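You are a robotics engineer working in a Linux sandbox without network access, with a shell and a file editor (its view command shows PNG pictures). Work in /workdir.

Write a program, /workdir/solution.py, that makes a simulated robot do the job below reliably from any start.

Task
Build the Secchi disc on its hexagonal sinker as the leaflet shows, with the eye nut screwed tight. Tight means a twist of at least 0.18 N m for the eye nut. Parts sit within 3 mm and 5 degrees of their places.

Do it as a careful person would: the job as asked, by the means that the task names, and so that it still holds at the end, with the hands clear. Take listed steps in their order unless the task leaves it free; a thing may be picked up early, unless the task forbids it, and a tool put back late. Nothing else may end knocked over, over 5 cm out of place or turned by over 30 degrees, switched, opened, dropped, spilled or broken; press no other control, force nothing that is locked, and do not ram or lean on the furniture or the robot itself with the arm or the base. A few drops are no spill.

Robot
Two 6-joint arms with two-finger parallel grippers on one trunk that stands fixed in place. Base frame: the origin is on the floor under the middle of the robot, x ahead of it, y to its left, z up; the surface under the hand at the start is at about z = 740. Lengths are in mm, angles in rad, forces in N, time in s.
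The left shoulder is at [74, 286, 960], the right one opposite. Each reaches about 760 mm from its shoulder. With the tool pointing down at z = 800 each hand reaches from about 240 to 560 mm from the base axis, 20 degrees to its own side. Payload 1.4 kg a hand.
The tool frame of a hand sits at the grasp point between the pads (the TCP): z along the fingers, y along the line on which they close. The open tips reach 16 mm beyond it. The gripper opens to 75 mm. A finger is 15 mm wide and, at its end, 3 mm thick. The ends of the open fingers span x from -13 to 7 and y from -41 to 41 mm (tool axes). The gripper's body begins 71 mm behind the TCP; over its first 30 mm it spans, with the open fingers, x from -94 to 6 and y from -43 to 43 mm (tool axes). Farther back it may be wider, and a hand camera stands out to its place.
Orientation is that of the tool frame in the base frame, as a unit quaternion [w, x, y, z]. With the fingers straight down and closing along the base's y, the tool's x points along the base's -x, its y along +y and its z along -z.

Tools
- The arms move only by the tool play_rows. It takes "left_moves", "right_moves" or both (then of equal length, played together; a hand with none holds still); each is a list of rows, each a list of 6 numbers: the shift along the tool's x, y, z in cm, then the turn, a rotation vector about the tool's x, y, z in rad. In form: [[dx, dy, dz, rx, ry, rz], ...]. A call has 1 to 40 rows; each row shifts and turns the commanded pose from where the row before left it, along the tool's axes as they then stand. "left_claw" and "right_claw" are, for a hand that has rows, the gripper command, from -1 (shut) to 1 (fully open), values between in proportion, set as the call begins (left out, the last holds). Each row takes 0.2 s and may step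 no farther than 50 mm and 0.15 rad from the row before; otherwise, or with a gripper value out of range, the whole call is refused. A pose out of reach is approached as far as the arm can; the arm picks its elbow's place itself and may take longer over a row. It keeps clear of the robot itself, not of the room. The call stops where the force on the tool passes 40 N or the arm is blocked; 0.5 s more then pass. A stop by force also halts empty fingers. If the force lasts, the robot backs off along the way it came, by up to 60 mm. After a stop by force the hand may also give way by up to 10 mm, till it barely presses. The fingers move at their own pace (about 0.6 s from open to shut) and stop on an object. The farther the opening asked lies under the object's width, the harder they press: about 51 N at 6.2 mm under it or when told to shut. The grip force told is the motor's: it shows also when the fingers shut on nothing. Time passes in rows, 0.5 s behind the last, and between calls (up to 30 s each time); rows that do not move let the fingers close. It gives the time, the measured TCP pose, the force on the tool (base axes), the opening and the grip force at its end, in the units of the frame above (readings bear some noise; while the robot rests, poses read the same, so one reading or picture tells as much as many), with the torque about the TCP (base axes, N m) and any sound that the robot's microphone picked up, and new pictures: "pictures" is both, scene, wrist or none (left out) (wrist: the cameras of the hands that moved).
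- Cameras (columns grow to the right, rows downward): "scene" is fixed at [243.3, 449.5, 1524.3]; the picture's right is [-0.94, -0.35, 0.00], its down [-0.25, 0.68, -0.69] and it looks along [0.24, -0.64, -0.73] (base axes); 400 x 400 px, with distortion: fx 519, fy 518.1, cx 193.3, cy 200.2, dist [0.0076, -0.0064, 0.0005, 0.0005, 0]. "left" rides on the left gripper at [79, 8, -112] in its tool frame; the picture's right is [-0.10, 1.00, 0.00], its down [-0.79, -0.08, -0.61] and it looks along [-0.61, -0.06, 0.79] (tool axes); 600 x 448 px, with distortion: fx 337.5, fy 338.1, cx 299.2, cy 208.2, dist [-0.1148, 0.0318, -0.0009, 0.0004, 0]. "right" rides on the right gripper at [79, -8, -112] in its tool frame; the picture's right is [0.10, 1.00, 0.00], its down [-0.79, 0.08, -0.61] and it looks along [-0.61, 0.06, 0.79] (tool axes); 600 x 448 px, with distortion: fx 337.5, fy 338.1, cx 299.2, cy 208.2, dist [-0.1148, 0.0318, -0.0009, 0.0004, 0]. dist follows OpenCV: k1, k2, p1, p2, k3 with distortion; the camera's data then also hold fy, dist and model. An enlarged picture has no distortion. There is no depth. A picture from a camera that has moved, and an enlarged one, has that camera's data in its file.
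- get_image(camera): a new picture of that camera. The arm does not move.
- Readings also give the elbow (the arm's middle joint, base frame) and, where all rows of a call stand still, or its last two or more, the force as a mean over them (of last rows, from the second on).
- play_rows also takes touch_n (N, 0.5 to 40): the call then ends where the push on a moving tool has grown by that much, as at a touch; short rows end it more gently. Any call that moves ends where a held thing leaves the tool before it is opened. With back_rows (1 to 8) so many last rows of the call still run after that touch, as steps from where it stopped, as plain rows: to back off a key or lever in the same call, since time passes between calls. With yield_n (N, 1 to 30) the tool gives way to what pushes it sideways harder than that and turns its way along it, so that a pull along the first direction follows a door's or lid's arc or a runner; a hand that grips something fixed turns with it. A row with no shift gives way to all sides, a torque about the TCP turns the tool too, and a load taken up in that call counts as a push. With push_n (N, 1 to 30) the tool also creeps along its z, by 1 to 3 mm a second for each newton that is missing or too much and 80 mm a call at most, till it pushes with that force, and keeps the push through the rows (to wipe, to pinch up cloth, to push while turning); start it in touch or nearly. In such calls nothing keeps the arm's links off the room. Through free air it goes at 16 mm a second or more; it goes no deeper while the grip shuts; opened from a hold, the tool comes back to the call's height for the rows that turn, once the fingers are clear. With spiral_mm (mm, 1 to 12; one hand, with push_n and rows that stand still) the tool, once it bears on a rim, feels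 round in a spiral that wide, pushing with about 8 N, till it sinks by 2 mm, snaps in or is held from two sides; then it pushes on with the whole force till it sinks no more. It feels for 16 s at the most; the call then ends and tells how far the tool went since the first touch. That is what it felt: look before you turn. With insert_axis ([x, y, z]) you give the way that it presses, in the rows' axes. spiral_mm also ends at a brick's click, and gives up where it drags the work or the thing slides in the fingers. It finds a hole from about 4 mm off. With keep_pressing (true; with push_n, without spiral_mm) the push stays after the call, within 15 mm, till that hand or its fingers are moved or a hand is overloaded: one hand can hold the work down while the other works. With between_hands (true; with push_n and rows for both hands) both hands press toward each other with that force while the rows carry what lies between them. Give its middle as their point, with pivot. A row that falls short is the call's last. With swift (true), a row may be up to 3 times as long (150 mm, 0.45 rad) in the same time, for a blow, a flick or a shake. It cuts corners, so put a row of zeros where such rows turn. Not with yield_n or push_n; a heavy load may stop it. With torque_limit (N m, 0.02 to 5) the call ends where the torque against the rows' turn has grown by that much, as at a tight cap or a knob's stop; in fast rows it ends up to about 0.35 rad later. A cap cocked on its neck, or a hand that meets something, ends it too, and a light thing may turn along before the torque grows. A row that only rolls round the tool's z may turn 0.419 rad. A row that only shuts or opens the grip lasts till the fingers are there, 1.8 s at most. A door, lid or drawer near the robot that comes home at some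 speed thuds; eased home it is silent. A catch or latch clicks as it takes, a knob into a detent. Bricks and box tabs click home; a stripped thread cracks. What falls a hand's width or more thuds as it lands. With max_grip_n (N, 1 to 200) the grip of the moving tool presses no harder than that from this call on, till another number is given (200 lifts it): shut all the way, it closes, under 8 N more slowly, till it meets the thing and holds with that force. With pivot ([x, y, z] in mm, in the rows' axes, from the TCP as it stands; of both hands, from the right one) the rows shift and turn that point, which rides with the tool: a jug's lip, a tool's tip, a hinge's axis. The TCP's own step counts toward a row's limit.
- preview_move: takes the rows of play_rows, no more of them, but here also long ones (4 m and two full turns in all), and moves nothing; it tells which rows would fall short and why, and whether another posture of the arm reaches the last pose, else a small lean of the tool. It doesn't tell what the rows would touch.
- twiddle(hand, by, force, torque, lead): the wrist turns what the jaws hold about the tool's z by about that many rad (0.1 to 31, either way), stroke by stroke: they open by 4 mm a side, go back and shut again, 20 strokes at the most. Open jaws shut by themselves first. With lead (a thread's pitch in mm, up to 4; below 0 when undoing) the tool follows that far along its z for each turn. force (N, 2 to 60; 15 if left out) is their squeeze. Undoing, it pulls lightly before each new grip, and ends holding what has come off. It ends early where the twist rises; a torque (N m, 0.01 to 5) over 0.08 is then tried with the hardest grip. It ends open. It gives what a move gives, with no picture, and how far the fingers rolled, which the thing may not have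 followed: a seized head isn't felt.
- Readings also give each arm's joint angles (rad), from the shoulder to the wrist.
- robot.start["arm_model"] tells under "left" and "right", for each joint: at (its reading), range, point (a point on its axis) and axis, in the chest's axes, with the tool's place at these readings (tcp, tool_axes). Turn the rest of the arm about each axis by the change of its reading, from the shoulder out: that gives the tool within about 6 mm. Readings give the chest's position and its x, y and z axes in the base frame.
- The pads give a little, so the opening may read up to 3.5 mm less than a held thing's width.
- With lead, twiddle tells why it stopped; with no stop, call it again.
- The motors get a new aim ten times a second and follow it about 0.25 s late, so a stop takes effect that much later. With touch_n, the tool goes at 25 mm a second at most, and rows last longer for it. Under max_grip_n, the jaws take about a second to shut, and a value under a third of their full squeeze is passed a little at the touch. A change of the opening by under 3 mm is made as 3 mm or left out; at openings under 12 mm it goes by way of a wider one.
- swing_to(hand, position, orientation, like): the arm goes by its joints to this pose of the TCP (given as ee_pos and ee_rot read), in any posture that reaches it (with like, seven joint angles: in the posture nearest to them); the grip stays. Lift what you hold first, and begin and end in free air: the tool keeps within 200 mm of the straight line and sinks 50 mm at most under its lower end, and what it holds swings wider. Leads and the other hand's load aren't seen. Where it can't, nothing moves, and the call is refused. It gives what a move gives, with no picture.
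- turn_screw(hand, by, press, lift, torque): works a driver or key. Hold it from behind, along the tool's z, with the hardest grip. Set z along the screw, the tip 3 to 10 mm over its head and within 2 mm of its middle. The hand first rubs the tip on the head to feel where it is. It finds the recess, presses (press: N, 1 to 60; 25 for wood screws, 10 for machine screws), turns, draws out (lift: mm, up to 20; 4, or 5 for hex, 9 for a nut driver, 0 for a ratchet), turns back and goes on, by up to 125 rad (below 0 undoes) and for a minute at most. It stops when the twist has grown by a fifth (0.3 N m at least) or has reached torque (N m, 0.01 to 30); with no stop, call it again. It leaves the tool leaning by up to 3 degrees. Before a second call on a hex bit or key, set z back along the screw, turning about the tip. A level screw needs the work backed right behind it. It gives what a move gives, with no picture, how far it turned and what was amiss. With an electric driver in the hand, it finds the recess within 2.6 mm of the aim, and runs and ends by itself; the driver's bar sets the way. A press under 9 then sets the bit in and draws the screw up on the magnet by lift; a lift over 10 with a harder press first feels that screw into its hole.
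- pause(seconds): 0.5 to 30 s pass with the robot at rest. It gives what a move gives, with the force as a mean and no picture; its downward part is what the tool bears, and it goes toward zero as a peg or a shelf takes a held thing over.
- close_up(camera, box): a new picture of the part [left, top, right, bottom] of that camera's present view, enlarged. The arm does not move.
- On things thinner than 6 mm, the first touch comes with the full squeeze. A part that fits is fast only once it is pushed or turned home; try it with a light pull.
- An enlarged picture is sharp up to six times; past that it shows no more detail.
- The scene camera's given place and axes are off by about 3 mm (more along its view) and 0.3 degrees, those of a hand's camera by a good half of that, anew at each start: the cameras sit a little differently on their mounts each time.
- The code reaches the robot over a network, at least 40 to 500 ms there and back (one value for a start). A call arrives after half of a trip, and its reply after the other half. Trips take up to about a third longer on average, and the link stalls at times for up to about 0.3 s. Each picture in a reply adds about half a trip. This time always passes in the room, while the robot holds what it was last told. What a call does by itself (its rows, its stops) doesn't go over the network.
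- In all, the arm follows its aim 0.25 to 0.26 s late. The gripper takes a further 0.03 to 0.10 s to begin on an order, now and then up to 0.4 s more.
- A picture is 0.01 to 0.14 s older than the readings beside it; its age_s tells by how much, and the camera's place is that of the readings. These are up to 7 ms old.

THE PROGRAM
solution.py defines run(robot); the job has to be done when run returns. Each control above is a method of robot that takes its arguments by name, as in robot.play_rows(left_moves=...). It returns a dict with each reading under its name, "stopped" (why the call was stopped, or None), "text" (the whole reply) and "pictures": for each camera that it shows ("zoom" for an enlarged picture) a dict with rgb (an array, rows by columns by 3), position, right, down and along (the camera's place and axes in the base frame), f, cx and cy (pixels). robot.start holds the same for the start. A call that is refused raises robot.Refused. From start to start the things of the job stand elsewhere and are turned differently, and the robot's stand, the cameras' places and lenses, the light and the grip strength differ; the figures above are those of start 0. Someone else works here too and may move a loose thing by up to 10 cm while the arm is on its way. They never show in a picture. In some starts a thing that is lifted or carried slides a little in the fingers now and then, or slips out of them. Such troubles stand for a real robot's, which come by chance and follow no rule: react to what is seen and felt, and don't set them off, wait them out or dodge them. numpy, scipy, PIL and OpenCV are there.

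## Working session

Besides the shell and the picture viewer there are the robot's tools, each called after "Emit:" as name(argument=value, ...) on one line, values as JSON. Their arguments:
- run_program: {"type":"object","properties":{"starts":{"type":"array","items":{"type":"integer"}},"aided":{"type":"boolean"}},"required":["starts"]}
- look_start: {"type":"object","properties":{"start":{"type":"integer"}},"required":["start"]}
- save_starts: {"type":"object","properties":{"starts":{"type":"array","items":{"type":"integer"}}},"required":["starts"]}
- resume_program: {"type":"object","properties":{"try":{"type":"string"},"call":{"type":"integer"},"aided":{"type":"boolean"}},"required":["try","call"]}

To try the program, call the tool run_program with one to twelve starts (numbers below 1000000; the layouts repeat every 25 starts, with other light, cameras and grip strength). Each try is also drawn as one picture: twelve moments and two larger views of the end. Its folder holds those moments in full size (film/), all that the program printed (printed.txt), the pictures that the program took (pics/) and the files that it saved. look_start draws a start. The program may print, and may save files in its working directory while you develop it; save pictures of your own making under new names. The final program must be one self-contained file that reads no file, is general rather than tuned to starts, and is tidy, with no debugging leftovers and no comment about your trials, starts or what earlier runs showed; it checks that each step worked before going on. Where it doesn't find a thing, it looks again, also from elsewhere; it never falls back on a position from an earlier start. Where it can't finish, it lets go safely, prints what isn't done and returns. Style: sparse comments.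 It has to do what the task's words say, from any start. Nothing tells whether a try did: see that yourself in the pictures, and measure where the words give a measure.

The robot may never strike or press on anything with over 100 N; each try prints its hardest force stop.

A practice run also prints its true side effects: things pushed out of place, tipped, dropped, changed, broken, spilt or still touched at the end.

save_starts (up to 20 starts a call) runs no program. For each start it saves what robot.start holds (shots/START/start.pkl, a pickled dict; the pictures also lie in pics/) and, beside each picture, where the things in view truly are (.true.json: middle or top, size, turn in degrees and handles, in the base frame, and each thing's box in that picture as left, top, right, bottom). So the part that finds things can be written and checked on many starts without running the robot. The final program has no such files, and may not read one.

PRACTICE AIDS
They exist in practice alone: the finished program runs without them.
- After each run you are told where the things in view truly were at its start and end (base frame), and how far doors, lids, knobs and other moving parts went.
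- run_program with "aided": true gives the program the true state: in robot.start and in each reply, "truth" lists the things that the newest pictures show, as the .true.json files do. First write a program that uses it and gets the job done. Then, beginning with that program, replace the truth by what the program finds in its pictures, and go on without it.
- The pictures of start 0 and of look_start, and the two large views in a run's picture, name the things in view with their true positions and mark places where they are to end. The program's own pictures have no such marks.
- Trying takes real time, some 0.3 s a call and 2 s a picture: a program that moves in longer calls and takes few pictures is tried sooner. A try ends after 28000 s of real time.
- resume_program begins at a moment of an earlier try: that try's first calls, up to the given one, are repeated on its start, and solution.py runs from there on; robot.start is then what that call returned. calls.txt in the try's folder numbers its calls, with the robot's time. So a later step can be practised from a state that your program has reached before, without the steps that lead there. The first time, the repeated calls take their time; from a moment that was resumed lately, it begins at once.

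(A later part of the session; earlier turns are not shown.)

```bash
cd /workdir && cat dev/job.py
```

```text
class Trouble(Exception):
    pass


class OutOfReach(Trouble):
    pass


class Job:
    def __init__(self, robot):
        self.bench = Bench()
        self.plan = Planner(self.bench)
        self.arms = [Arm(robot, 'right'), Arm(robot, 'left')]
        self.arm = None
        self.board_found = self.undoing = self.wrenched = self.tight = False

    # Moving

    def park(self):
        if self.arm is not None:
            self.travel(self.arm, *true_pose(self.arm.side, self.arm.home, 0, self.arm.error))
            self.arm = None

    def travel(self, arm, p, R, gap=None):
        if arm is not self.arm:
            self.park()
        self.arm = arm
        if gap is not None and abs(gap - arm.gap) > 3:
            arm.grip(gap)
        free, stops = self.plan.route(arm, p, R)
        log('travel', arm.name, p, round(free, 1), len(stops))  # dbg
        if free < -2:
            raise Trouble('no clear way for the %s hand' % arm.name)
        sag = arm.sag() if self.bench.held is self.bench.disc else 0
        for q in stops:
            if arm.swing([q + sag], rest=1):
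                raise Trouble('the %s hand was stopped on its way' % arm.name)

    def rise(self, height):
        """Goes straight up; what is on the stud is taken right off it."""
        part = self.bench.held
        if part is not None and np.linalg.norm(part.sole()[:2]) < 10:
            height = max(height, STUD_H + 20 - part.sole()[2])
        self.arm.lift(height, 10 if part is self.bench.disc else height)

    def let_go(self):
        part = self.bench.held
        R = tipped(part.R, UP) if part.R[2, 2] > 0.9 else part.R
        part.put(R, part.sole() + part.foot * R[:, 2])
        self.arm.grip(min(75, self.arm.gap + 14))

    # Looking

    def scan(self):
        """Corrects the arm by a picture, notes which parts have gone from their places and looks for missing ones."""
        arm, bench = self.arm, self.bench
        pic = arm.look()
        bench.calibrate(arm, pic)
        for part in bench.loose():
            if part.t is not None and bench.gone(bench.cover(bench.view(arm, pic), part, part.t), part):
                log('gone', part.name, truly(self, part))  # dbg
                self.measure(part)
        for part in bench.loose():
            if part.t is None:
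                self.seek(part, bench.view(arm, pic))

    def seek(self, part, view):
        """Enlarges the places of a picture where a missing part may be; with each miss, a poorer fit will do."""
        def accept(fit):
            log('spot', part.name, fit and (round(fit.support, 2), round(fit.count), fit.t, fit.R[:, 2], truly(self, part, fit)))  # dbg
            if fit is not None and fit.count > 30 and fit.support > max(SURE, GOOD - 0.01 * part.misses):
                part.put(fit.R, fit.t)
            part.misses += 1
        bench = self.bench
        if part.last_seen is not None and np.linalg.norm(part.last_seen[:2]) < 70 and view.sees(STUD_H * UP):
            accept(bench.on_stud(self.zoom(part, (bench.top() + STUD_H + part.height) / 2 * UP, 35), part))
        for uv in bench.spots(view, part):
            if part.t is None:
                X = bench.surface(view, uv, 8)
                accept(bench.identify(self.zoom(part, X + 8 * UP, 22), part, X))

    def zoom(self, part, X, margin=10):
        view = self.arm.adopt(self.arm.zoom(X, part.size + margin))
        if self.bench.held not in (None, part):
            view.hide(self.bench.held.outline(), 4)
        return self.bench.cover(view, part, X)

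    def visit(self, X, swerve=0.0, distance=330.0, arms=None):
        """Looks at X with the hand that gets there best."""
        for arm in arms or sorted(self.arms, key=lambda arm: abs(arm.bearing(X)) - 0.3 * (arm is self.arm)):
            pose = self.plan.vantage(arm, np.array(X, float), swerve * arm.side, distance)
            if pose is not None:
                self.travel(arm, *pose, gap=75)
                return self.scan()

    def find_board(self):
        """Lets each arm find the board and learn its own errors from it."""
        for arm in sorted(self.arms, key=lambda arm: abs(arm.read[0][1])):
            arm.swing([arm.home], gap=75)
        for arm in self.arms[::-1]:
            self.park()
            for x, y, yaw in ((340, 190, 0.2), (300, 60, 0.0), (340, 330, -0.1), (260, 200, 0.4)):
                arm.swing([inverse(arm.side, np.array([x, arm.side * y, 980.0]), tool_rot(-arm.side * yaw))[0]], rest=1)
                pic = arm.look()
                if self.bench.guess_board(arm, pic) and self.bench.calibrate(arm, pic):
                    break
            else:
                arm.swing([arm.home])
                raise Trouble('the board was not found')
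            self.arm = arm
            self.scan()
            self.visit([0, 100 * (arm.side > 0), 0], 0.3, 270, [arm])
        self.board_found = True

    def find(self, part):
        """Looks from one place after another until a part is found."""
        places = [(0, -200), (-20, -40), (-130, -120), (0, 110), (-20, -340), (-150, 100), (-170, -300), (-40, 330)]
        if part.last_seen is not None:
            places.insert(0, part.last_seen[:2])
        for swerve, (x, y) in product((0.0, 0.5, -0.5), places):
            if part.t is None:
                self.visit([x, y, 0], swerve)
        if part.t is None:
            raise OutOfReach('the %s was not found' % part.name)

    def measure(self, part):
        """Refits a lying part in an enlarged picture; if it isn't there, it counts as lost."""
        view = self.zoom(part, part.t)
        fit = self.bench.refit(view, part)
        log('measure', part.name, round(fit.support, 2), round(fit.count), fit.t, fit.R[:, 2], round(np.degrees(yaw_of(fit.R)), 1), truly(self, part, fit))  # dbg
        keep('measure', view, part, fit)  # dbg
        if fit.support < SURE:
            part.lose()
            return False
        part.put(fit.R, fit.t)
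        return True

    def measure_held(self):
        """Refits the held part in an enlarged picture."""
        arm, part = self.arm, self.bench.held
        if arm.gap < EMPTY:
            raise Trouble('the %s slipped out' % part.name)
        view = self.zoom(part, part.t)
        fit = self.bench.refit_held(view, part)
        log('held', part.name, round(fit.support, 2), round(fit.count), (fit.t - arm.p) @ arm.R, fit.R[:, 2] @ arm.R, arm.gap, fit.t, truly(self, part, fit))  # dbg
        keep('held', view, part, fit, arm)  # dbg
        if fit.support < 0.45:
            raise Trouble('the %s is not in the fingers as it should be' % part.name)
        part.put(fit.R, fit.t, arm)

    # Handling

    def approach(self, part, onward):
        """Hovers over a part that has been measured from there; gives the grasp."""
        measured = False
        for _ in range(6):
            self.find(part)
            g = self.plan.grasp(self.arms, part, onward)
            if g is None:
                part.lose()
                raise OutOfReach('there is no way to take the %s' % part.name)
            log('grasp', part.name, g.arm.name, round(g.merit, 1), g.p, round(wrap(heading(g.R) - g.arm.bearing(g.p)), 2), round(np.arctan2(-g.R[2, 0], -g.R[2, 2]), 2), g.gap)  # dbg
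            if measured and np.linalg.norm(g.p + HOVER * UP - g.arm.p) < 15 and np.linalg.norm(rotvec(g.R @ g.arm.R.T)) < 0.2:
                return g
            self.travel(g.arm, g.p + HOVER * UP, g.R, g.gap)
            self.scan()
            measured = part.t is not None and self.measure(part)
        raise Trouble('the %s keeps moving' % part.name)

    def pick(self, part, onward):
        """Takes a part with a grasp that `onward` rates well."""
        g = self.approach(part, onward)
        arm, planned = g.arm, part.t
        arm.go(g.p + 14 * UP, g.R, step=8, gap=g.gap)
        arm.settle(g.p + 14 * UP, g.R, 2.0, 3.0)
        self.bench.calibrate(arm, arm.look())
        for attempt in range(6):
            if not self.measure(part) or np.linalg.norm(part.t - planned) > 6:
                raise Trouble('the %s is not where it was' % part.name)
            p = g.p + (part.t - planned) * [1, 1, 0.5]
            miss = arm.miss(p, g.R, FINGER_CORNER) @ rz(heading(g.R))
            log('miss', miss, arm.force)  # dbg
            if (np.abs(miss - 0.4 * UP) < np.array([1.7, 2.5, 1.7]) + 0.15 * attempt).all():
                break
            arm.settle(p + 4 * UP, g.R, 1.0, 1.8)
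            arm.lower(p, g.R, 3)
        else:
            raise Trouble('the fingers do not get to the %s' % part.name)
        arm.grip(0, part.force)
        log('gap', arm.gap, arm.reply[arm.name + '_gripper_force'], arm.p - p, arm.force)  # dbg
        if not -5 < arm.gap - g.width < 3:
            arm.grip(g.gap)
            raise Trouble('the fingers missed the %s' % part.name)
        part.put(part.R, part.t, arm)
        part.steady = self.wrenched = False
        self.rise(HOVER)
        self.measure_held()

    def set_aside(self):
        arm, part = self.arm, self.bench.held
        for _ in range(3):
            pose = self.plan.spot(arm, part)
            if pose is None:
                self.measure_held()
                raise Trouble('there is no free place for the %s' % part.name)
            self.travel(arm, pose[0] + 30 * UP, pose[1])
            self.scan()
            if self.bench.room(part.outline() - 20 * UP).min() > 5:
                break
        arm.settle(pose[0] + 12 * UP, pose[1], 3, 4)
        arm.lower(*pose, 5)
        log('aside', part.name, part.t, part.R[:, 2], arm.p - pose[0], truly(self, part))  # dbg
        if floor_depth(part.outline()).min() > 6:
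            self.plan.bad_spots.append(pose[0] + pose[1] @ part.pose[1])
            raise Trouble('the %s cannot be set down there' % part.name)
        self.let_go()
        self.rise(HOVER)
        self.scan()
        if part.t is not None:
            self.measure(part)

    def move_aside(self, part):
        """Moves a part out of the way; the nut is stood up, or else laid so that it can be."""
        def onward(arm, R, hold, gap):
            tilt = standing_tilt(part, R, hold) if part is self.bench.nut else 0.0
            return -30.0 if tilt is None else -30 * tilt
        self.pick(part, onward)
        self.set_aside()

    def pose_for(self, X, R):
        """The tool's pose, near the axes R, that holds the part upright with the mouth of its hole at X."""
        part = self.bench.held
        Rh, th = part.pose
        R = tipped(R, Rh[:, 2])
        if part is self.bench.disc:
            R = rz(DISC_LEAD - wrap(2 * yaw_of(R @ Rh)) / 2) @ R
        return X - R @ part.mouth(), R

    def aim_at_stud(self, xy, R):
        """Holds the part's mouth just over the stud."""
        arm, part = self.arm, self.bench.held
        for _ in range(3):
            arm.settle(*self.pose_for(np.r_[xy, STUD_H + 3.5], R), 0.6, 1.5, part.mouth())
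            self.bench.calibrate(arm, arm.look())
            self.measure_held()
            if np.linalg.norm(part.sole()[:2] - xy) < 1.0 and part.R[2, 2] > np.cos(0.03):
                break

    def enter(self, xy, R):
        """Lowers the held part on the stud's tip; tells whether that went into the hole."""
        part = self.bench.held
        for _ in range(2):
            self.arm.lower(*self.pose_for(np.r_[xy, STUD_H - 7], R), 2.5, part.mouth())
            self.measure_held()
            log('try', xy, part.sole())  # dbg
            xy, depth = part.sole()[:2], STUD_H - part.sole()[2]
            if depth > (2.3 if part is self.bench.nut else 4.5):
                return True
            if depth < 1.8:
                break
        return False

    def thread(self):
        """Puts the held part over the stud and lowers it as far as it goes; each miss tells where the stud is not."""
        arm, part, bench = self.arm, self.bench.held, self.bench
        _, R = self.plan.at_stud(arm, part, arm.R, part.pose, arm.gap + 14)
        if R is None:
            raise Trouble('the %s cannot be brought to the stud as it is held' % part.name)
        self.travel(arm, *self.pose_for((STUD_H + (30 if part is bench.disc else 18)) * UP, R))
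        bench.calibrate(arm, arm.look())
        self.measure_held()
        places = np.mgrid[-6:6.1:0.5, -5:5.1:0.5].reshape(2, -1).T
        odds = (1 + np.square(places / [2.6, 1.9]).sum(1)) ** -3
        places = places @ rz(heading(R))[:2, :2].T

        def near(xy):
            return np.exp(-0.5 * (np.linalg.norm(places - xy, axis=1) / 1.2) ** 3)
        for _ in range(18):
            xy = max(places, key=lambda xy: near(xy) @ odds)
            self.aim_at_stud(xy, R)
            above, start = arm.aim, part.sole()[:2]
            if self.enter(xy, R):
                break
            odds *= (1 - 0.4 * near((start + xy) / 2)) * (1 - 0.5 * near(part.sole()[:2]))
            arm.send([(above[0] + 4 * UP, above[1])], step=4)
        else:
            raise Trouble('the %s does not find the stud' % part.name)
        if part is not bench.nut:
            arm.lower(*self.pose_for(np.r_[part.sole()[:2], bench.top() + 0.5], R), 7, part.mouth())
        self.let_go()
        self.rise(max(HOVER, STUD_H + 30 - arm.p[2]))

    def inspect(self, part):
        """Measures a part that should sit on the stud; tells whether it does."""
        self.visit(part.t, 0.0, 320 if part is self.bench.disc else 240)
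        return part.t is not None and self.measure(part) and self.bench.seated(part)

    def rehearse(self, part, onward):
        """Corrects the empty arm where it will thread a part that hides the board from its camera."""
        g = self.plan.grasp(self.arms, part, onward)
        R = g and self.plan.at_stud(g.arm, part, g.R, hold_of(part, g), g.gap)[1]
        if R is not None:
            p = STUD_H * UP - R @ g.R.T @ (part.sole() - g.p)
            for height in (60, 15):
                self.travel(g.arm, p + height * UP, R, 75)
                self.scan()

    def mount(self, part):
        bench = self.bench

        def onward(arm, R, hold, gap):
            return max(-60, self.plan.at_stud(arm, part, R, hold, gap)[0])
        if not bench.seated(part):
            if part is bench.disc:
                self.rehearse(part, onward)
            self.pick(part, onward)
            self.thread()
            if not self.inspect(part):
                raise Trouble('the %s does not sit on the stud' % part.name)
        part.put(tipped(part.R, UP), (part.t[2] if part is bench.nut else bench.top() + part.foot) * UP)
        part.steady = True
        bench.stack.append(part)

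    # Screwing

    def stroke(self, eye, yaw, last, lean):
        """Turns the nut on with a light grip, which gives way at the stop, and from there in small steps with a growing one."""
        arm, force = self.arm, 12
        arm.grip(0, force)
        log('stroke', arm.gap, arm.twist, truly(self, self.bench.nut))  # dbg
        while arm.twist < TIGHT:
            if arm.gap < EMPTY:
                raise Trouble('the fingers missed the eye nut')
            if yaw < last + 0.01:
                return False
            resists = arm.gap > 10 or arm.twist > 0.25
            force = max(force + 5, 22) if resists else 12
            yaw = max(yaw - (0.03 if resists else 0.35), last)
            stopped = arm.nudge(*wrench_pose(eye, yaw, lean), 0.6 if resists else 1.0, turn=0.08, gap=0, max_grip_n=min(force, 50), rest=2 * resists)
            log('turn', round(yaw, 2), force, arm.twist, arm.gap, arm.force, arm.p - wrench_pose(eye, yaw, lean)[0])  # dbg
            if stopped:
                raise Trouble('the hand was stopped while it turned the eye nut')
        return True

    def screw(self):
        bench, nut = self.bench, self.bench.nut
        sweeps = {arm: self.plan.sweep(arm, nut.t) for arm in self.arms}
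        arm = max(self.arms, key=lambda arm: sweeps[arm][0] + 0.25 * (arm is self.arm))
        _, lean, first, last = sweeps[arm]
        log('sweep', arm.name, np.array(sweeps[arm]))  # dbg
        yaw, eye = (first + last) / 2, nut.t.copy()
        self.travel(arm, *wrench_pose(eye + HOVER * UP, yaw, lean), gap=WRENCH_GAP)
        bench.calibrate(arm, arm.look())
        arm.go(*wrench_pose(eye, yaw, lean), step=10)
        for count in range(24):
            arm.send([arm.reading_for(*wrench_pose(eye, a, lean)) for a in np.linspace(yaw, first, 20)[1:]], turn=0.13)
            if count % 4 == 0:
                bench.calibrate(arm, arm.look(), 0.05)
            arm.settle(*wrench_pose(eye, first, lean), 1.5, 2.0, tries=6)
            try:
                tight = self.stroke(eye, first, last, lean)
            finally:
                arm.grip(WRENCH_GAP)
            yaw, eye[2] = last, max(eye[2] - 0.6, bench.top() + nut.foot)
            nut.put(rz(heading(arm.R)), eye.copy())
            if tight:
                break
        self.rise(HOVER)
        return tight

    def fasten(self):
        """Screws the nut on; once it has been seen again, checks that it stopped on the collar."""
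        bench, nut = self.bench, self.bench.nut
        if self.wrenched:
            self.wrenched, self.tight = False, nut.sole()[2] < bench.top() + 2.5
            return
        try:
            self.wrenched = self.screw()
        except Trouble:
            nut.lose()
            raise
        finally:
            bench.stack.remove(nut)
        if not self.inspect(nut):
            raise Trouble('the eye nut is not seen on the stud')

    # The whole job

    def step(self):
        bench = self.bench
        if bench.held is not None:
            return self.set_aside()
        if bench.nut in bench.stack:
            return self.fasten()
        if self.undoing and bench.disc in bench.stack:
            return self.move_aside(bench.stack.pop())
        self.undoing = False
        for part in bench.loose() if bench.disc not in bench.stack else ():
            self.find(part)
        part = bench.next_part()
        self.find(part)
        if part is bench.nut and not part.stands():
            return self.move_aside(part)
        if part is bench.disc:
            for other in bench.loose():
                if other is not part and np.linalg.norm(other.t[:2]) < COVERED:
                    return self.move_aside(other)
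        self.mount(part)

    def back_off(self):
        if self.arm is not None:
            if self.arm.p[2] < STUD_H + 70:
                self.rise(30)
            if self.bench.held is not None and self.arm.gap < EMPTY:
                self.bench.held.lose()

    def work(self, robot):
        misses = 0
        for _ in range(40):
            try:
                if not self.board_found:
                    self.find_board()
                checkpoint(self)  # dbg
                self.step()
                misses = 0
            except (Trouble, robot.Refused) as trouble:
                print('Trying again:', trouble)
                misses = misses + 1 if isinstance(trouble, OutOfReach) else 0
                self.undoing = misses == 2
                self.back_off()
            if self.tight or misses > 3:
                break

    def finish(self):
        """Leaves the hands empty and clear."""
        if self.bench.held is not None:
            try:
                self.set_aside()
            except Trouble:
                self.back_off()
        if self.bench.held is not None:
            self.arm.lower(np.r_[self.arm.p[:2], TABLE], self.arm.R, 8)
            self.let_go()
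            self.rise(HOVER)
        self.park()


def run(robot):
    job = Job(robot)
    resume(job)  # dbg
    try:
        job.work(robot)
        job.finish()
    except (Trouble, robot.Refused) as trouble:
        print('The hands are not clear:', trouble)
    missing = [part.name for part in job.bench.parts if part not in job.bench.stack]
    if missing:
        print('Not done: not on the sinker:', ', '.join(missing))
    print('The Secchi disc is built and its eye nut is tight.' if job.tight else 'Not done: the eye nut is not tight.')
```

```bash
cd /workdir && cat dev/kin.py dev/arm.py dev/plan.py
```

```text
from collections import namedtuple
from functools import lru_cache
from itertools import product

import numpy as np
import cv2
from scipy.optimize import minimize
from scipy.spatial.transform import Rotation as Rot

UP = np.array([0.0, 0.0, 1.0])
Q_LOW = np.array([-2.583, -1.535, 0.035, -1.535, 0.035, -2.059])
Q_HIGH = np.array([3.019, 2.059, 3.054, 1.535, 3.106, 2.059])
UPPER, FORE, FORE_BEND = 264.0, np.hypot(245.0, 60.0), np.arctan2(60.0, 245.0)


def rot(v):
    return cv2.Rodrigues(np.asarray(v, float).reshape(3))[0]


def rotvec(R):
    return Rot.from_matrix(R).as_rotvec()


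def unit(v):
    v = np.asarray(v, float)
    return v / np.linalg.norm(v)


def wrap(a):
    return (a + np.pi) % (2 * np.pi) - np.pi


def yaw_of(R):
    return np.arctan2(R[1, 0], R[0, 0])


def rx(a):
    c, s = np.cos(a), np.sin(a)
    return np.array([[1, 0, 0], [0, c, -s], [0, s, c]])


def ry(a):
    c, s = np.cos(a), np.sin(a)
    return np.array([[c, 0, s], [0, 1, 0], [-s, 0, c]])


def rz(a):
    c, s = np.cos(a), np.sin(a)
    return np.array([[c, -s, 0], [s, c, 0], [0, 0, 1]])


DOWN = np.diag([-1.0, 1.0, -1.0])


def tool_rot(yaw, lean=0.0, bank=0.0):
    """Fingers down, leaning by `lean` toward the heading `yaw`."""
    return rz(yaw) @ rx(bank) @ ry(-lean) @ DOWN


def forward(side, q):
    """TCP, tool axes, joint points and joint axes; side is +1 (left) or -1 (right)."""
    R = rz(-side * q[0])
    base = np.array([60.0, 300.0 * side, 960.0])
    shoulder = base + 20 * R[:, 0]
    pitch = R[:, 1]
    R = R @ ry(q[1])
    elbow = shoulder + R @ [0, 0, UPPER]
    R = R @ ry(q[2] - np.pi / 2)
    wrist = elbow + R @ [245.0, 0, 60.0]
    R = R @ ry(q[3] - np.pi / 2)
    knuckle = wrist + R @ [0, 0, -74.0]
    swivel = side * R[:, 0]
    R = R @ rx(side * (q[4] - np.pi / 2))
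    roll = side * R[:, 2]
    R = R @ rz(side * q[5])
    tcp = knuckle + R @ [-44.0, 0, -166.3]
    points = np.array([base, shoulder, elbow, wrist, knuckle, knuckle])
    axes = np.array([-side * UP, pitch, pitch, pitch, swivel, roll])
    return tcp, R @ DOWN, points, axes


def inverse(side, p, R):
    """Elbow-up joint angles and the spare reach in mm (below 0: out of reach)."""
    knuckle = p - 44.0 * R[:, 0] - 166.3 * R[:, 2] - [60.0, 300.0 * side, 960.0]
    az = np.arctan2(knuckle[1], knuckle[0])
    A = rz(-az)
    k, L = A @ knuckle, A @ R @ DOWN
    tilt = np.arctan2(L[0, 2], L[2, 2])
    swivel = -np.arcsin(np.clip(L[1, 2], -1, 1))
    M = rx(-swivel) @ ry(-tilt) @ L
    r, h = k[0] + 74 * np.sin(tilt) - 20, k[2] + 74 * np.cos(tilt)
    d = np.hypot(r, h)
    bend = np.arccos(np.clip((d * d - UPPER ** 2 - FORE ** 2) / (2 * UPPER * FORE), -1, 1))
    q1 = np.arctan2(r, h) - np.arctan2(FORE * np.sin(bend), UPPER + FORE * np.cos(bend))
    q2 = bend + FORE_BEND
    q = np.array([-side * az, q1, q2, wrap(tilt + np.pi - q1 - q2), np.pi / 2 + side * swivel,
                  side * np.arctan2(M[1, 0], M[0, 0])])
    return q, UPPER + FORE - d


# What the motors don't tell: joint offsets, tilt and height of the arm's foot, give under weight, play in the first joint,
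# link lengths, the hand's seat on the wrist, four errors that pass as the arm moves, and the board's place and turn.
ERROR_SIZE = np.r_[0.002, 0.025, 0.025, 0.04, 0.05, 0.03, 0.012, 0.012, 6, 0.002, 0.004, 0.012, 0.012, 0.0007,
                   1.5, 1.5, 0.004, 0.004, 0.004, 1.5, 1.5, 1.5, 0.0015, 0.6, 0.6, 0.5, 30, 30, 0.06]
BOARD = slice(26, 29)
PLAY = 0.0017
VIEW_NOISE = np.array([0.002, 0.002, 0.002, 0.2, 0.2, 0.2])
STILL = [0.0] * 6
EMPTY = 4.5  # fingers that shut further than this hold nothing


def true_pose(side, q, play, error):
    """The tool's pose in the board's axes."""
    p, R, points, axes = forward(side, q)
    centres = ((points[1] + points[2]) / 2, (points[2] + points[3]) / 2, points[4], p - 30 * R[:, 0] - 95 * R[:, 2])
    moments = np.array([1.2, 1.0, 0.85, 0.65])[:, None] * centres
    q = q + error[:6]
    q[0] += error[22] - play * (PLAY + error[13])
    for j in range(1, 5):
        arm = moments[j - 1:].sum(0) - (3.7, 2.5, 1.5, 0.65)[j - 1] * points[j]
        q[j] += error[8 + j] * 0.00981 * (axes[j, 1] * arm[0] - axes[j, 0] * arm[1])
    p, R, points, _ = forward(side, q)
    p = p + error[14] * (points[2] - points[1]) / UPPER + error[15] * (points[3] - points[2]) / FORE + R @ error[19:22]
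    tilt, (x, y, turn) = rot([error[6], error[7], 0]), error[BOARD]
    p = points[0] + tilt @ (p - points[0]) + error[23:26] - [x, y, BOARD_TOP - error[8]]
    return rz(-turn) @ p, rz(-turn) @ tilt @ R @ rot(error[16:19])


class Arm:
    """One arm. Its poses are true ones: what the motors read, corrected by what its camera has seen."""

    def __init__(self, robot, name):
        self.robot, self.name, self.side = robot, name, 1 if name == 'left' else -1
        self.error, self.cov = np.zeros(len(ERROR_SIZE)), np.diag(ERROR_SIZE ** 2)
        self.q, self.play = None, 0.0
        self.note(robot.start)
        self.find_mount(robot.start['pictures'][name])
        self.aim, self.home = self.read, inverse(self.side, np.array([250, 430 * self.side, 980.0]), DOWN)[0]

    def note(self, reply):
        w, x, y, z = reply[self.name + '_ee_rot']
        read = np.array(reply[self.name + '_ee_pos'], float), Rot.from_quat([x, y, z, w]).as_matrix()
        q, joints = inverse(self.side, *read)[0], np.delete(reply[self.name + '_joint angles'], 2)
        self.place(read, q if np.abs(q - joints).max() < 0.02 else joints)
        self.reply, self.gap = reply, float(reply[self.name + '_finger_gap'])
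        self.twist = float(reply[self.name + '_ft_torque'][2])
        self.force = np.array(reply[self.name + '_force'], float)  # dbg

    def place(self, read, q):
        if self.q is not None:
            keep = np.ones(len(ERROR_SIZE))
            keep[22], keep[23:26] = np.exp(-abs(q[0] - self.q[0]) / 0.01), np.exp(-np.linalg.norm(q - self.q) / 0.8)
            self.error = self.error * keep
            self.cov = self.cov * np.outer(keep, keep) + np.diag((1 - keep ** 2) * ERROR_SIZE ** 2)
            self.play = self.play_at(q)
        self.read, self.q = read, q
        self.correct(self.error)

    def play_at(self, q):
        return float(np.clip(self.play + (q[0] - self.q[0]) / PLAY, -1, 1))

    def to_base(self, p, R):
        x, y, turn = self.error[BOARD]
        return rz(turn) @ p + [x, y, BOARD_TOP], rz(turn) @ R

    def reading_for(self, p, R, rounds=4):
        """The pose that the motors read when the hand truly stands at (p, R)."""
        rp, rR = p, R = self.to_base(p, R)
        for _ in range(rounds):
            q = inverse(self.side, rp, rR)[0]
            fp, fR = forward(self.side, q)[:2]
            tp, tR = self.to_base(*true_pose(self.side, q, self.play_at(q), self.error))
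            rp, rR = p + fp - tp, R @ tR.T @ fR
        return rp, rR

    def send(self, aims, step=25.0, turn=0.1, gap=None, rest=0, **options):
        """Plays straight lines through these motor poses; returns why it was stopped, if it was."""
        rows, (p0, R0) = [], self.aim
        for p, R in aims:
            v = rotvec(R0.T @ R)
            n = int(max(1, np.ceil(np.linalg.norm(p - p0) / step), np.ceil(np.linalg.norm(v) / turn)))
            rows += [np.r_[(p - p0) @ R0 @ rot(v * i / n) / (10 * n), v / n].tolist() for i in range(n)]
            p0, R0 = p, R
        rows += [STILL] * rest
        if gap is not None:
            options[self.name + '_claw'] = float(np.clip(gap / 37.5 - 1, -1, 1))
        for i in range(0, len(rows), 40):
            self.note(self.robot.play_rows(**{self.name + '_moves': rows[i:i + 40]}, **options))
            if self.reply['stopped']:
                self.aim = self.read
                return self.reply['stopped']
        astray = np.linalg.norm(p0 - self.read[0]) > 30 or np.linalg.norm(rotvec(R0.T @ self.read[1])) > 0.15
        self.aim = self.read if astray else (p0, R0)
        return None

    def go(self, p, R=None, **options):
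        return self.send([self.reading_for(p, self.R if R is None else R)], **options)

    def swing(self, stops, **options):
        """Goes through these joint angles, each joint at an even pace."""
        aims, q0 = [], inverse(self.side, *self.aim)[0]
        for q in stops:
            n = int(np.ceil(np.abs(q - q0).max() / 0.06)) + 1
            aims += [forward(self.side, q0 + (q - q0) * (i + 1) / n)[:2] for i in range(n)]
            q0 = q
        return self.send(aims, step=45, turn=0.14, **options)

    def joints_for(self, p, R):
        return inverse(self.side, *self.reading_for(p, R))[0]

    def nudge(self, p, R, gain=1.0, **options):
        """Moves by what the hand lacks of (p, R), so that sag and friction are made up for."""
        rp, rR = self.reading_for(p, R)
        shift, turn = gain * (rp - self.read[0]), np.min(gain) * rotvec(rR @ self.read[1].T)
        return self.send([(self.aim[0] + shift, rot(turn) @ self.aim[1])], **options)

    def miss(self, p, R, point):
        """What a point of the tool lacks of its place at the pose (p, R)."""
        return p + R @ point - self.p - self.R @ point

    def settle(self, p, R, across, height, point=FINGER_CORNER, tries=10):
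        """Nudges until a point of the tool is this close to its place."""
        for _ in range(tries):
            x, y, z = self.miss(p, R, point)
            if (np.hypot(x, y) < across and abs(z) < height) or self.nudge(p, R, 0.75, step=8):
                break

    def lower(self, p, R, step, point=FINGER_CORNER):
        """Comes straight down on a pose in shrinking steps; where the hand sinks no more, it stops and eases off."""
        idle, above, easy = 0.0, -self.miss(p, R, point)[2], self.aim
        while above > 0.7 and idle < 13 and self.gap > EMPTY:
            down, sideways = np.clip(0.7 * above, 1.3 + 0.15 * idle, step), 0.6 * (idle < 8)
            if self.nudge(p + (above - down) * UP, R, (sideways, sideways, 1), step=4):
                return
            expected, above = above - down, -self.miss(p, R, point)[2]
            idle = max(0.0, idle + above - expected)
            easy = self.aim if idle < 4 else easy
            log('down', self.p + self.R @ point, self.aim[0] - self.read[0], self.force, round(idle, 1), self.gap)  # dbg
        if idle > 6:
            self.send([easy], step=4)

    def lift(self, height, step):
        """Goes straight up, however the arm sags under a load."""
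        p, R = self.p + height * UP, self.R
        for _ in range(int(height / step) + 5):
            if self.p[2] > p[2] - 6 or self.nudge(np.r_[p[:2], min(self.p[2] + step, p[2])], R, step=6):
                break

    def sag(self):
        """How far the joints lag behind their aims."""
        return inverse(self.side, *self.aim)[0] - self.q

    def bearing(self, X):
        """The heading from the arm's foot to X."""
        x, y, _ = self.to_base(np.asarray(X, float), DOWN)[0] - [60, 300 * self.side, 0]
        return np.arctan2(y, x) - self.error[BOARD][2]

    def grip(self, gap, force=200):
        return self.send([], gap=gap, rest=2, max_grip_n=force)

    def adopt(self, pic):
        """Gives a picture of this hand's camera the hand's true pose, and masks the hand in it."""
        view = View(pic)
        p, R = self.read
        view.R, view.t = self.R @ R.T @ view.R, self.p + self.R @ ((view.t - p) @ R + self.mount)
        for hull in hand_hulls(self.gap):
            view.hide(hull @ self.R.T + self.p, 2)
        return view

    def follow(self, pic):
        """Takes note of how far the arm has crept on, which only the camera's place in a picture tells."""
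        R = camera_axes(pic) @ self.lens.R.T
        read = np.array(pic['position'], float) - R @ (self.lens.t - self.mount), R
        q = inverse(self.side, *read)[0]
        if np.abs(q - self.q).max() < 0.04:
            self.place(read, q)
        return pic

    def look(self):
        return self.follow(self.robot.get_image(camera=self.name)['pictures'][self.name])

    def zoom(self, X, radius):
        """An enlarged picture of the ball round X."""
        X, size = (X - self.p) @ self.R, np.array([self.lens.w, self.lens.h])
        half = np.clip(radius * self.lens.scale(X) / self.lens.h, 1 / 12, 1 / 2) * size
        centre = np.clip(self.lens.project(X), half, size - half)
        box = [int(round(k)) for k in np.r_[centre - half, centre + half]]
        return self.follow(self.robot.close_up(camera=self.name, box=box)['pictures']['zoom'])

    def find_mount(self, pic):
        """Measures where the camera sits by the fingers that it sees."""
        self.mount = np.zeros(3)
        view = self.adopt(pic)
        view.R, view.t = self.R.T @ view.R, (view.t - self.p) @ self.R
        view.hidden[:] = 0
        fit = Fit([view], lambda eye: finger_edges(self.gap), np.eye(3), np.zeros(3), [1e-5] * 3 + [1.5] * 3, (4, 3, 2, 1, 1))
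        if fit.support > 0.45:
            self.mount = -fit.t
        view.t = view.t + self.mount
        self.lens = view
        log('mount', self.name, self.mount, round(fit.support, 2))  # dbg

    def doubt(self, slid=0.0):
        """How the board seems to turn and shift for each error, the covariance of that, and the errors' own."""
        A = np.zeros((6, len(ERROR_SIZE)))
        for i, h in enumerate(0.02 * ERROR_SIZE):
            p, R = true_pose(self.side, self.q, self.play, self.error + h * np.eye(len(ERROR_SIZE))[i])
            back = self.R @ R.T
            A[:, i] = np.r_[rotvec(back), self.p - back @ p] / h
        cov = self.cov.copy()
        cov[BOARD, BOARD] += np.diag(np.square(slid * ERROR_SIZE[BOARD]))
        S = A @ cov @ A.T
        return A, S + np.diag(VIEW_NOISE ** 2 + 0.002 * np.diag(S)), cov

    def learn(self, fit, A, S, cov):
        K = cov @ A.T @ np.linalg.inv(S)
        self.cov = cov - K @ (S - fit.cov) @ K.T
        self.correct(self.error + K @ fit.x)

    def correct(self, error):
        self.error = error
        self.p, self.R = true_pose(self.side, self.q, self.play, error)


HOVER, WRENCH_GAP = 45.0, 54.0
TRUNK_EDGE = np.array([172.0, 857.0])  # x and z of the front edge of the robot's own stand
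LEANS = (0.0, 0.2, 0.35, 0.5, 0.63, 0.75)
Grasp = namedtuple('Grasp', 'merit arm p R width gap')


def tipped(R, axis, tilt=0.0):
    """The tool's axes R, turned as little as it takes to give `axis` of the tool this tilt from upright."""
    a = R @ axis
    return rot(unit(np.cross(a, UP) + [1e-9, 0, 0]) * (np.arccos(np.clip(a[2], -1, 1)) - tilt)) @ R


def heading(R):
    return np.arctan2(-R[0, 1], R[1, 1])


def hold_of(part, grasp):
    """The part's pose in the axes of the hand that takes it like this."""
    return grasp.R.T @ part.R, (part.t - grasp.p) @ grasp.R


def wrench_pose(eye, yaw, lean):
    """The pose whose pads lie on the faces of the nut's eye, above its boss."""
    R = tool_rot(yaw, lean)
    return eye + rz(yaw) @ [20 * lean - 11, 0, -11.5] - R @ FINGER_CORNER, R


def standing_tilt(nut, R, hold):
    """The least tilt at which the nut, held like this, can be set on its foot with the hand clear of the table."""
    (Rh, th), balls = hold, hand_balls(50)
    for tilt in np.arange(0, 0.37, 0.04) if abs(th[1]) < 6 else ():
        up = tipped(R, Rh[:, 2], tilt)[2]
        if (balls[:, :3] @ up - balls[:, 3]).min() - ((nut.skin @ Rh.T + th) @ up).min() > 11:
            return tilt
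    return None


class Planner:
    """Chooses poses and paths that the arms reach and that keep clear of what is on the bench."""

    def __init__(self, bench):
        self.bench, self.bad_spots = bench, []

    def ease(self, arm, p, R):
        """How much reach the arm has to spare at a pose, in about mm; below 0 it is out of reach."""
        q, spare = inverse(arm.side, *arm.to_base(p, R))
        if spare < -25 or abs(q[5]) > 2.15:
            return -25.0
        p, R = arm.reading_for(p, R, 2)
        q, spare = inverse(arm.side, p, R)
        camera, gripper = p + R @ CAMERA_AT, p + R @ GRIPPER_AT
        if camera[2] < 1000 and camera[0] < 200:
            return -25.0
        trunk = np.linalg.norm(np.maximum(gripper[::2] - TRUNK_EDGE, 0)) - 72
        return min(spare - 10, 250 * (np.minimum(q - Q_LOW, Q_HIGH - q).min() - 0.06), 3 * trunk, 50.0)

    def clearance(self, p, R, gap, part=None):
        """The hand's distance from all things, but for the fingers' from the floor and from `part`, which comes second."""
        balls = hand_balls(round(gap))
        P, r = balls[:, :3] @ R.T + p, balls[:, 3]
        near = floor_depth(P) - r
        if part is not None and part.hand is None:
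            near = np.minimum(near, part.distance(P) - r)
        return min((self.bench.room(P, part) - r).min(), near[r > 0].min()), near[r == 0].min()

    def freedom(self, arm, p, R):
        """The distance of a hand and its load from all things."""
        free, part = min(self.clearance(p, R, arm.gap)), self.bench.held
        if part is not None:
            Rh, th = part.pose
            P = (part.skin @ Rh.T + th) @ R.T + p
            free = min(free, self.bench.room(P).min(), floor_depth(P).min(), part.depth(((STUD_H * UP - p) @ R - th) @ Rh))
        return free

    def route(self, arm, p, R):
        """The joint angles at the corners of the lowest clear way to a pose."""
        def joints(p, R):
            return np.clip(arm.joints_for(p, R), Q_LOW + 0.03, Q_HIGH - 0.03)
        goal, routes = joints(p, R), []
        enough = min(26 if self.bench.held is self.bench.disc else 14, self.freedom(arm, arm.p, arm.R) - 1, self.freedom(arm, p, R) - 1)
        low = min(arm.p[2], p[2])
        for level in low + np.array([0, 25, 50, 80, 115, 150, 200]):
            stops = [joints(np.r_[arm.p[:2], level], arm.R)] if level > arm.p[2] + 5 else []
            stops += [joints(np.r_[p[:2], level], R), goal] if level > p[2] + 5 else [goal]
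            free = np.inf
            for a, b in zip([arm.q] + stops, stops):
                for k in np.linspace(0, 1, int(np.abs(b - a).max() / 0.035) + 2)[1:]:
                    free = min(free, self.freedom(arm, *true_pose(arm.side, a + k * (b - a), 0, arm.error)))
            routes.append((free, stops))
            if free >= enough:
                break
        return max(routes, key=lambda route: route[0])

    def vantage(self, arm, X, swerve=0.0, distance=330.0):
        """A pose from which the hand's camera sees X past the finger tips."""
        for far in (distance, 0.8 * distance):
            for lean in (-0.1, 0.05, 0.2, 0.35, 0.5, 0.7):
                R = tool_rot(arm.bearing(X) + swerve, lean)
                p = X - R @ (CAMERA_AT + far * unit([-0.42, 0, 0.9]))
                if self.ease(arm, p, R) > 12 and self.freedom(arm, p, R) > 25:
                    return p, R
        return None

    def grasp(self, arms, part, onward):
        """The best grasp of a part; `onward` rates what can be done with it afterwards."""
        options = []
        for G, middle, bite, width in part.grasps():
            for lean in LEANS:
                R = G @ tool_rot(0, lean)
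                p = middle + G @ [-6 * (1 - lean / 0.785), 0, -bite] - R @ FINGER_CORNER
                eases = {arm: min(self.ease(arm, p + h * UP, R) for h in (0, HOVER)) for arm in arms}
                if max(eases.values()) < 0:
                    continue
                for gap in (width + 14, width + 8):
                    lift = max(0.0, 1.0 - 0.72 * self.clearance(p, R, gap, part)[1])
                    p_up = p + lift * UP
                    clear = min(self.clearance(p_up + h * UP, R, g, part)[0] for h, g in ((0, gap), (0, width), (10, gap), (25, gap)))
                    for arm, ease in eases.items():
                        if lift < 2.9 and clear > 1 and ease >= 0:
                            merit = (2 * min(clear, 8) + 0.3 * ease - 8 * abs(lean - 0.5) - 4 * lift + 0.8 * (gap - width)
                                     - 30 * abs(G[2, 1]) - 3 * abs(wrap(heading(R) - arm.bearing(p))) - min(2.0, 8 * np.linalg.norm(rotvec(R @ arm.R.T))))
                            options.append(Grasp(merit, arm, p_up, R, width, gap))
                    if clear > 8:
                        break
        best = None
        for g in sorted(options, key=lambda g: -g.merit)[:400]:
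            if best is not None and g.merit <= best.merit:
                break
            merit = g.merit + onward(g.arm, g.R, hold_of(part, g), g.gap)
            if merit > (-np.inf if best is None else best.merit):
                best = g._replace(merit=merit)
        return best

    def at_stud(self, arm, part, R, hold, gap):
        """The best tool axes for threading a part that is held like this, with their merit (0 at best)."""
        Rh, th = hold
        sole, level = th - part.foot * Rh[:, 2], tipped(R, Rh[:, 2])
        if part is self.bench.disc:
            spin = -yaw_of(level @ Rh)
            turns = [(spin + a, 0.0) for a in (0, np.pi)]
        else:
            turns = [(arm.bearing(np.zeros(3)) - heading(level) + a, 3 * abs(a)) for a in (0, -0.3, 0.3, -0.6, 0.6, -0.9, 0.9)]
        best = -np.inf, None
        for turn, cost in turns:
            if -cost > best[0]:
                R = rz(turn) @ level
                places = [z * UP - R @ sole for z in (STUD_H + 16, self.bench.top())]
                ease = min(self.ease(arm, p, R) for p in places)
                clear = self.clearance(places[1] + 10 * UP, R, gap, part)[0] if ease >= 0 else 0
                merit = 0.3 * (ease - 50) + min(clear - 8, 0) - cost
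                if ease >= 0 and clear > 3 and merit > best[0]:
                    best = merit, R
        return best

    def spot(self, arm, part):
        """A pose that sets the held part on a free place where the disc won't cover it; the nut on its foot, if that can be."""
        tilts = (standing_tilt(part, arm.R, part.pose), part.lying_tilt) if part is self.bench.nut else (0.0,)
        poses = (self.spot_for(arm, part, tipped(arm.R, part.pose[0][:, 2], tilt)) for tilt in tilts if tilt is not None)
        return next((pose for pose in poses if pose is not None), None)

    def spot_for(self, arm, part, level):
        Rh, th = part.pose
        lowest = min(((part.skin @ Rh.T + th) @ level[2]).min(), (hand_balls(round(arm.gap))[:20, :3] @ level[2]).min())
        grid = np.mgrid[-190:61:25, -380:321:25, 0:1].reshape(3, -1).T.astype(float)
        grid[off_board(grid) > 0, 2] = TABLE
        space = np.minimum(self.bench.room(grid + 10 * UP) - part.size, np.abs(off_board(grid)) + (50 if part is self.bench.disc else 15 - part.size))
        costs = 0.03 * np.linalg.norm(grid - part.t, axis=1) + 0.2 * np.maximum(50 - space, 0)
        costs[(space < 20) | (np.linalg.norm(grid[:, :2], axis=1) < COVERED + 25)] = np.inf
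        for X in self.bad_spots:
            costs[np.linalg.norm((grid - X)[:, :2], axis=1) < 45] = np.inf
        best = -np.inf, None
        for i in np.argsort(costs):
            for turn in (0, 0.5, -0.5, 1.0, -1.0, 1.4, -1.4, 1.7, -1.7, 1.9, -1.9):
                merit = -costs[i] - 2 * abs(turn)
                if merit <= best[0]:
                    break
                R = rz(arm.bearing(grid[i]) + turn - heading(level)) @ level
                p = np.r_[grid[i, :2] - (R @ th)[:2], grid[i, 2] - lowest]
                if part is self.bench.nut and not self.can_retake(arm, R @ Rh, p + R @ th):
                    merit -= 30
                if merit > best[0]:
                    ease = min(self.ease(arm, p + h * UP, R) for h in (0, HOVER))
                    merit += 0.3 * (min(ease, 35) - 35)
                    if ease >= 0 and merit > best[0] and self.clearance(p, R, arm.gap + 14)[0] > 8:
                        best = merit, (p, R)
        return best[1]

    def can_retake(self, arm, R, t):
        """Whether the nut, set down like this, can be taken with the lean that its next move needs."""
        if R[2, 2] > 0.9:
            tools = [tool_rot(yaw_of(R) + a, 0.55) for a in (-np.pi / 2, np.pi / 2)]
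        else:
            tools = [tool_rot(np.arctan2(-R[1, 2], -R[0, 2]), 0.72)]
        poses = [(t - tool @ [1.5, 0, 12], tool) for tool in tools]
        return any(self.ease(arm, *pose) > 20 and self.clearance(*pose, 50)[0] > 8 for pose in poses)

    def sweep(self, arm, eye):
        """The merit, lean and first and last heading of the best stroke round the stud."""
        strokes = []
        for lean in np.arange(0.45, 1.2, 0.1):
            ends = []
            for way in (1, -1):
                yaw = arm.bearing(eye)
                for _ in range(30):
                    p, R = wrench_pose(eye, yaw + 0.04 * way, lean)
                    if self.ease(arm, p, R) < 3 or self.clearance(p, R, WRENCH_GAP, self.bench.nut)[0] < 8:
                        break
                    yaw += 0.04 * way
                ends.append(yaw)
            strokes.append((3 * min(ends[0] - ends[1], 2.3) - lean, lean, *ends))
        return max(strokes)
```

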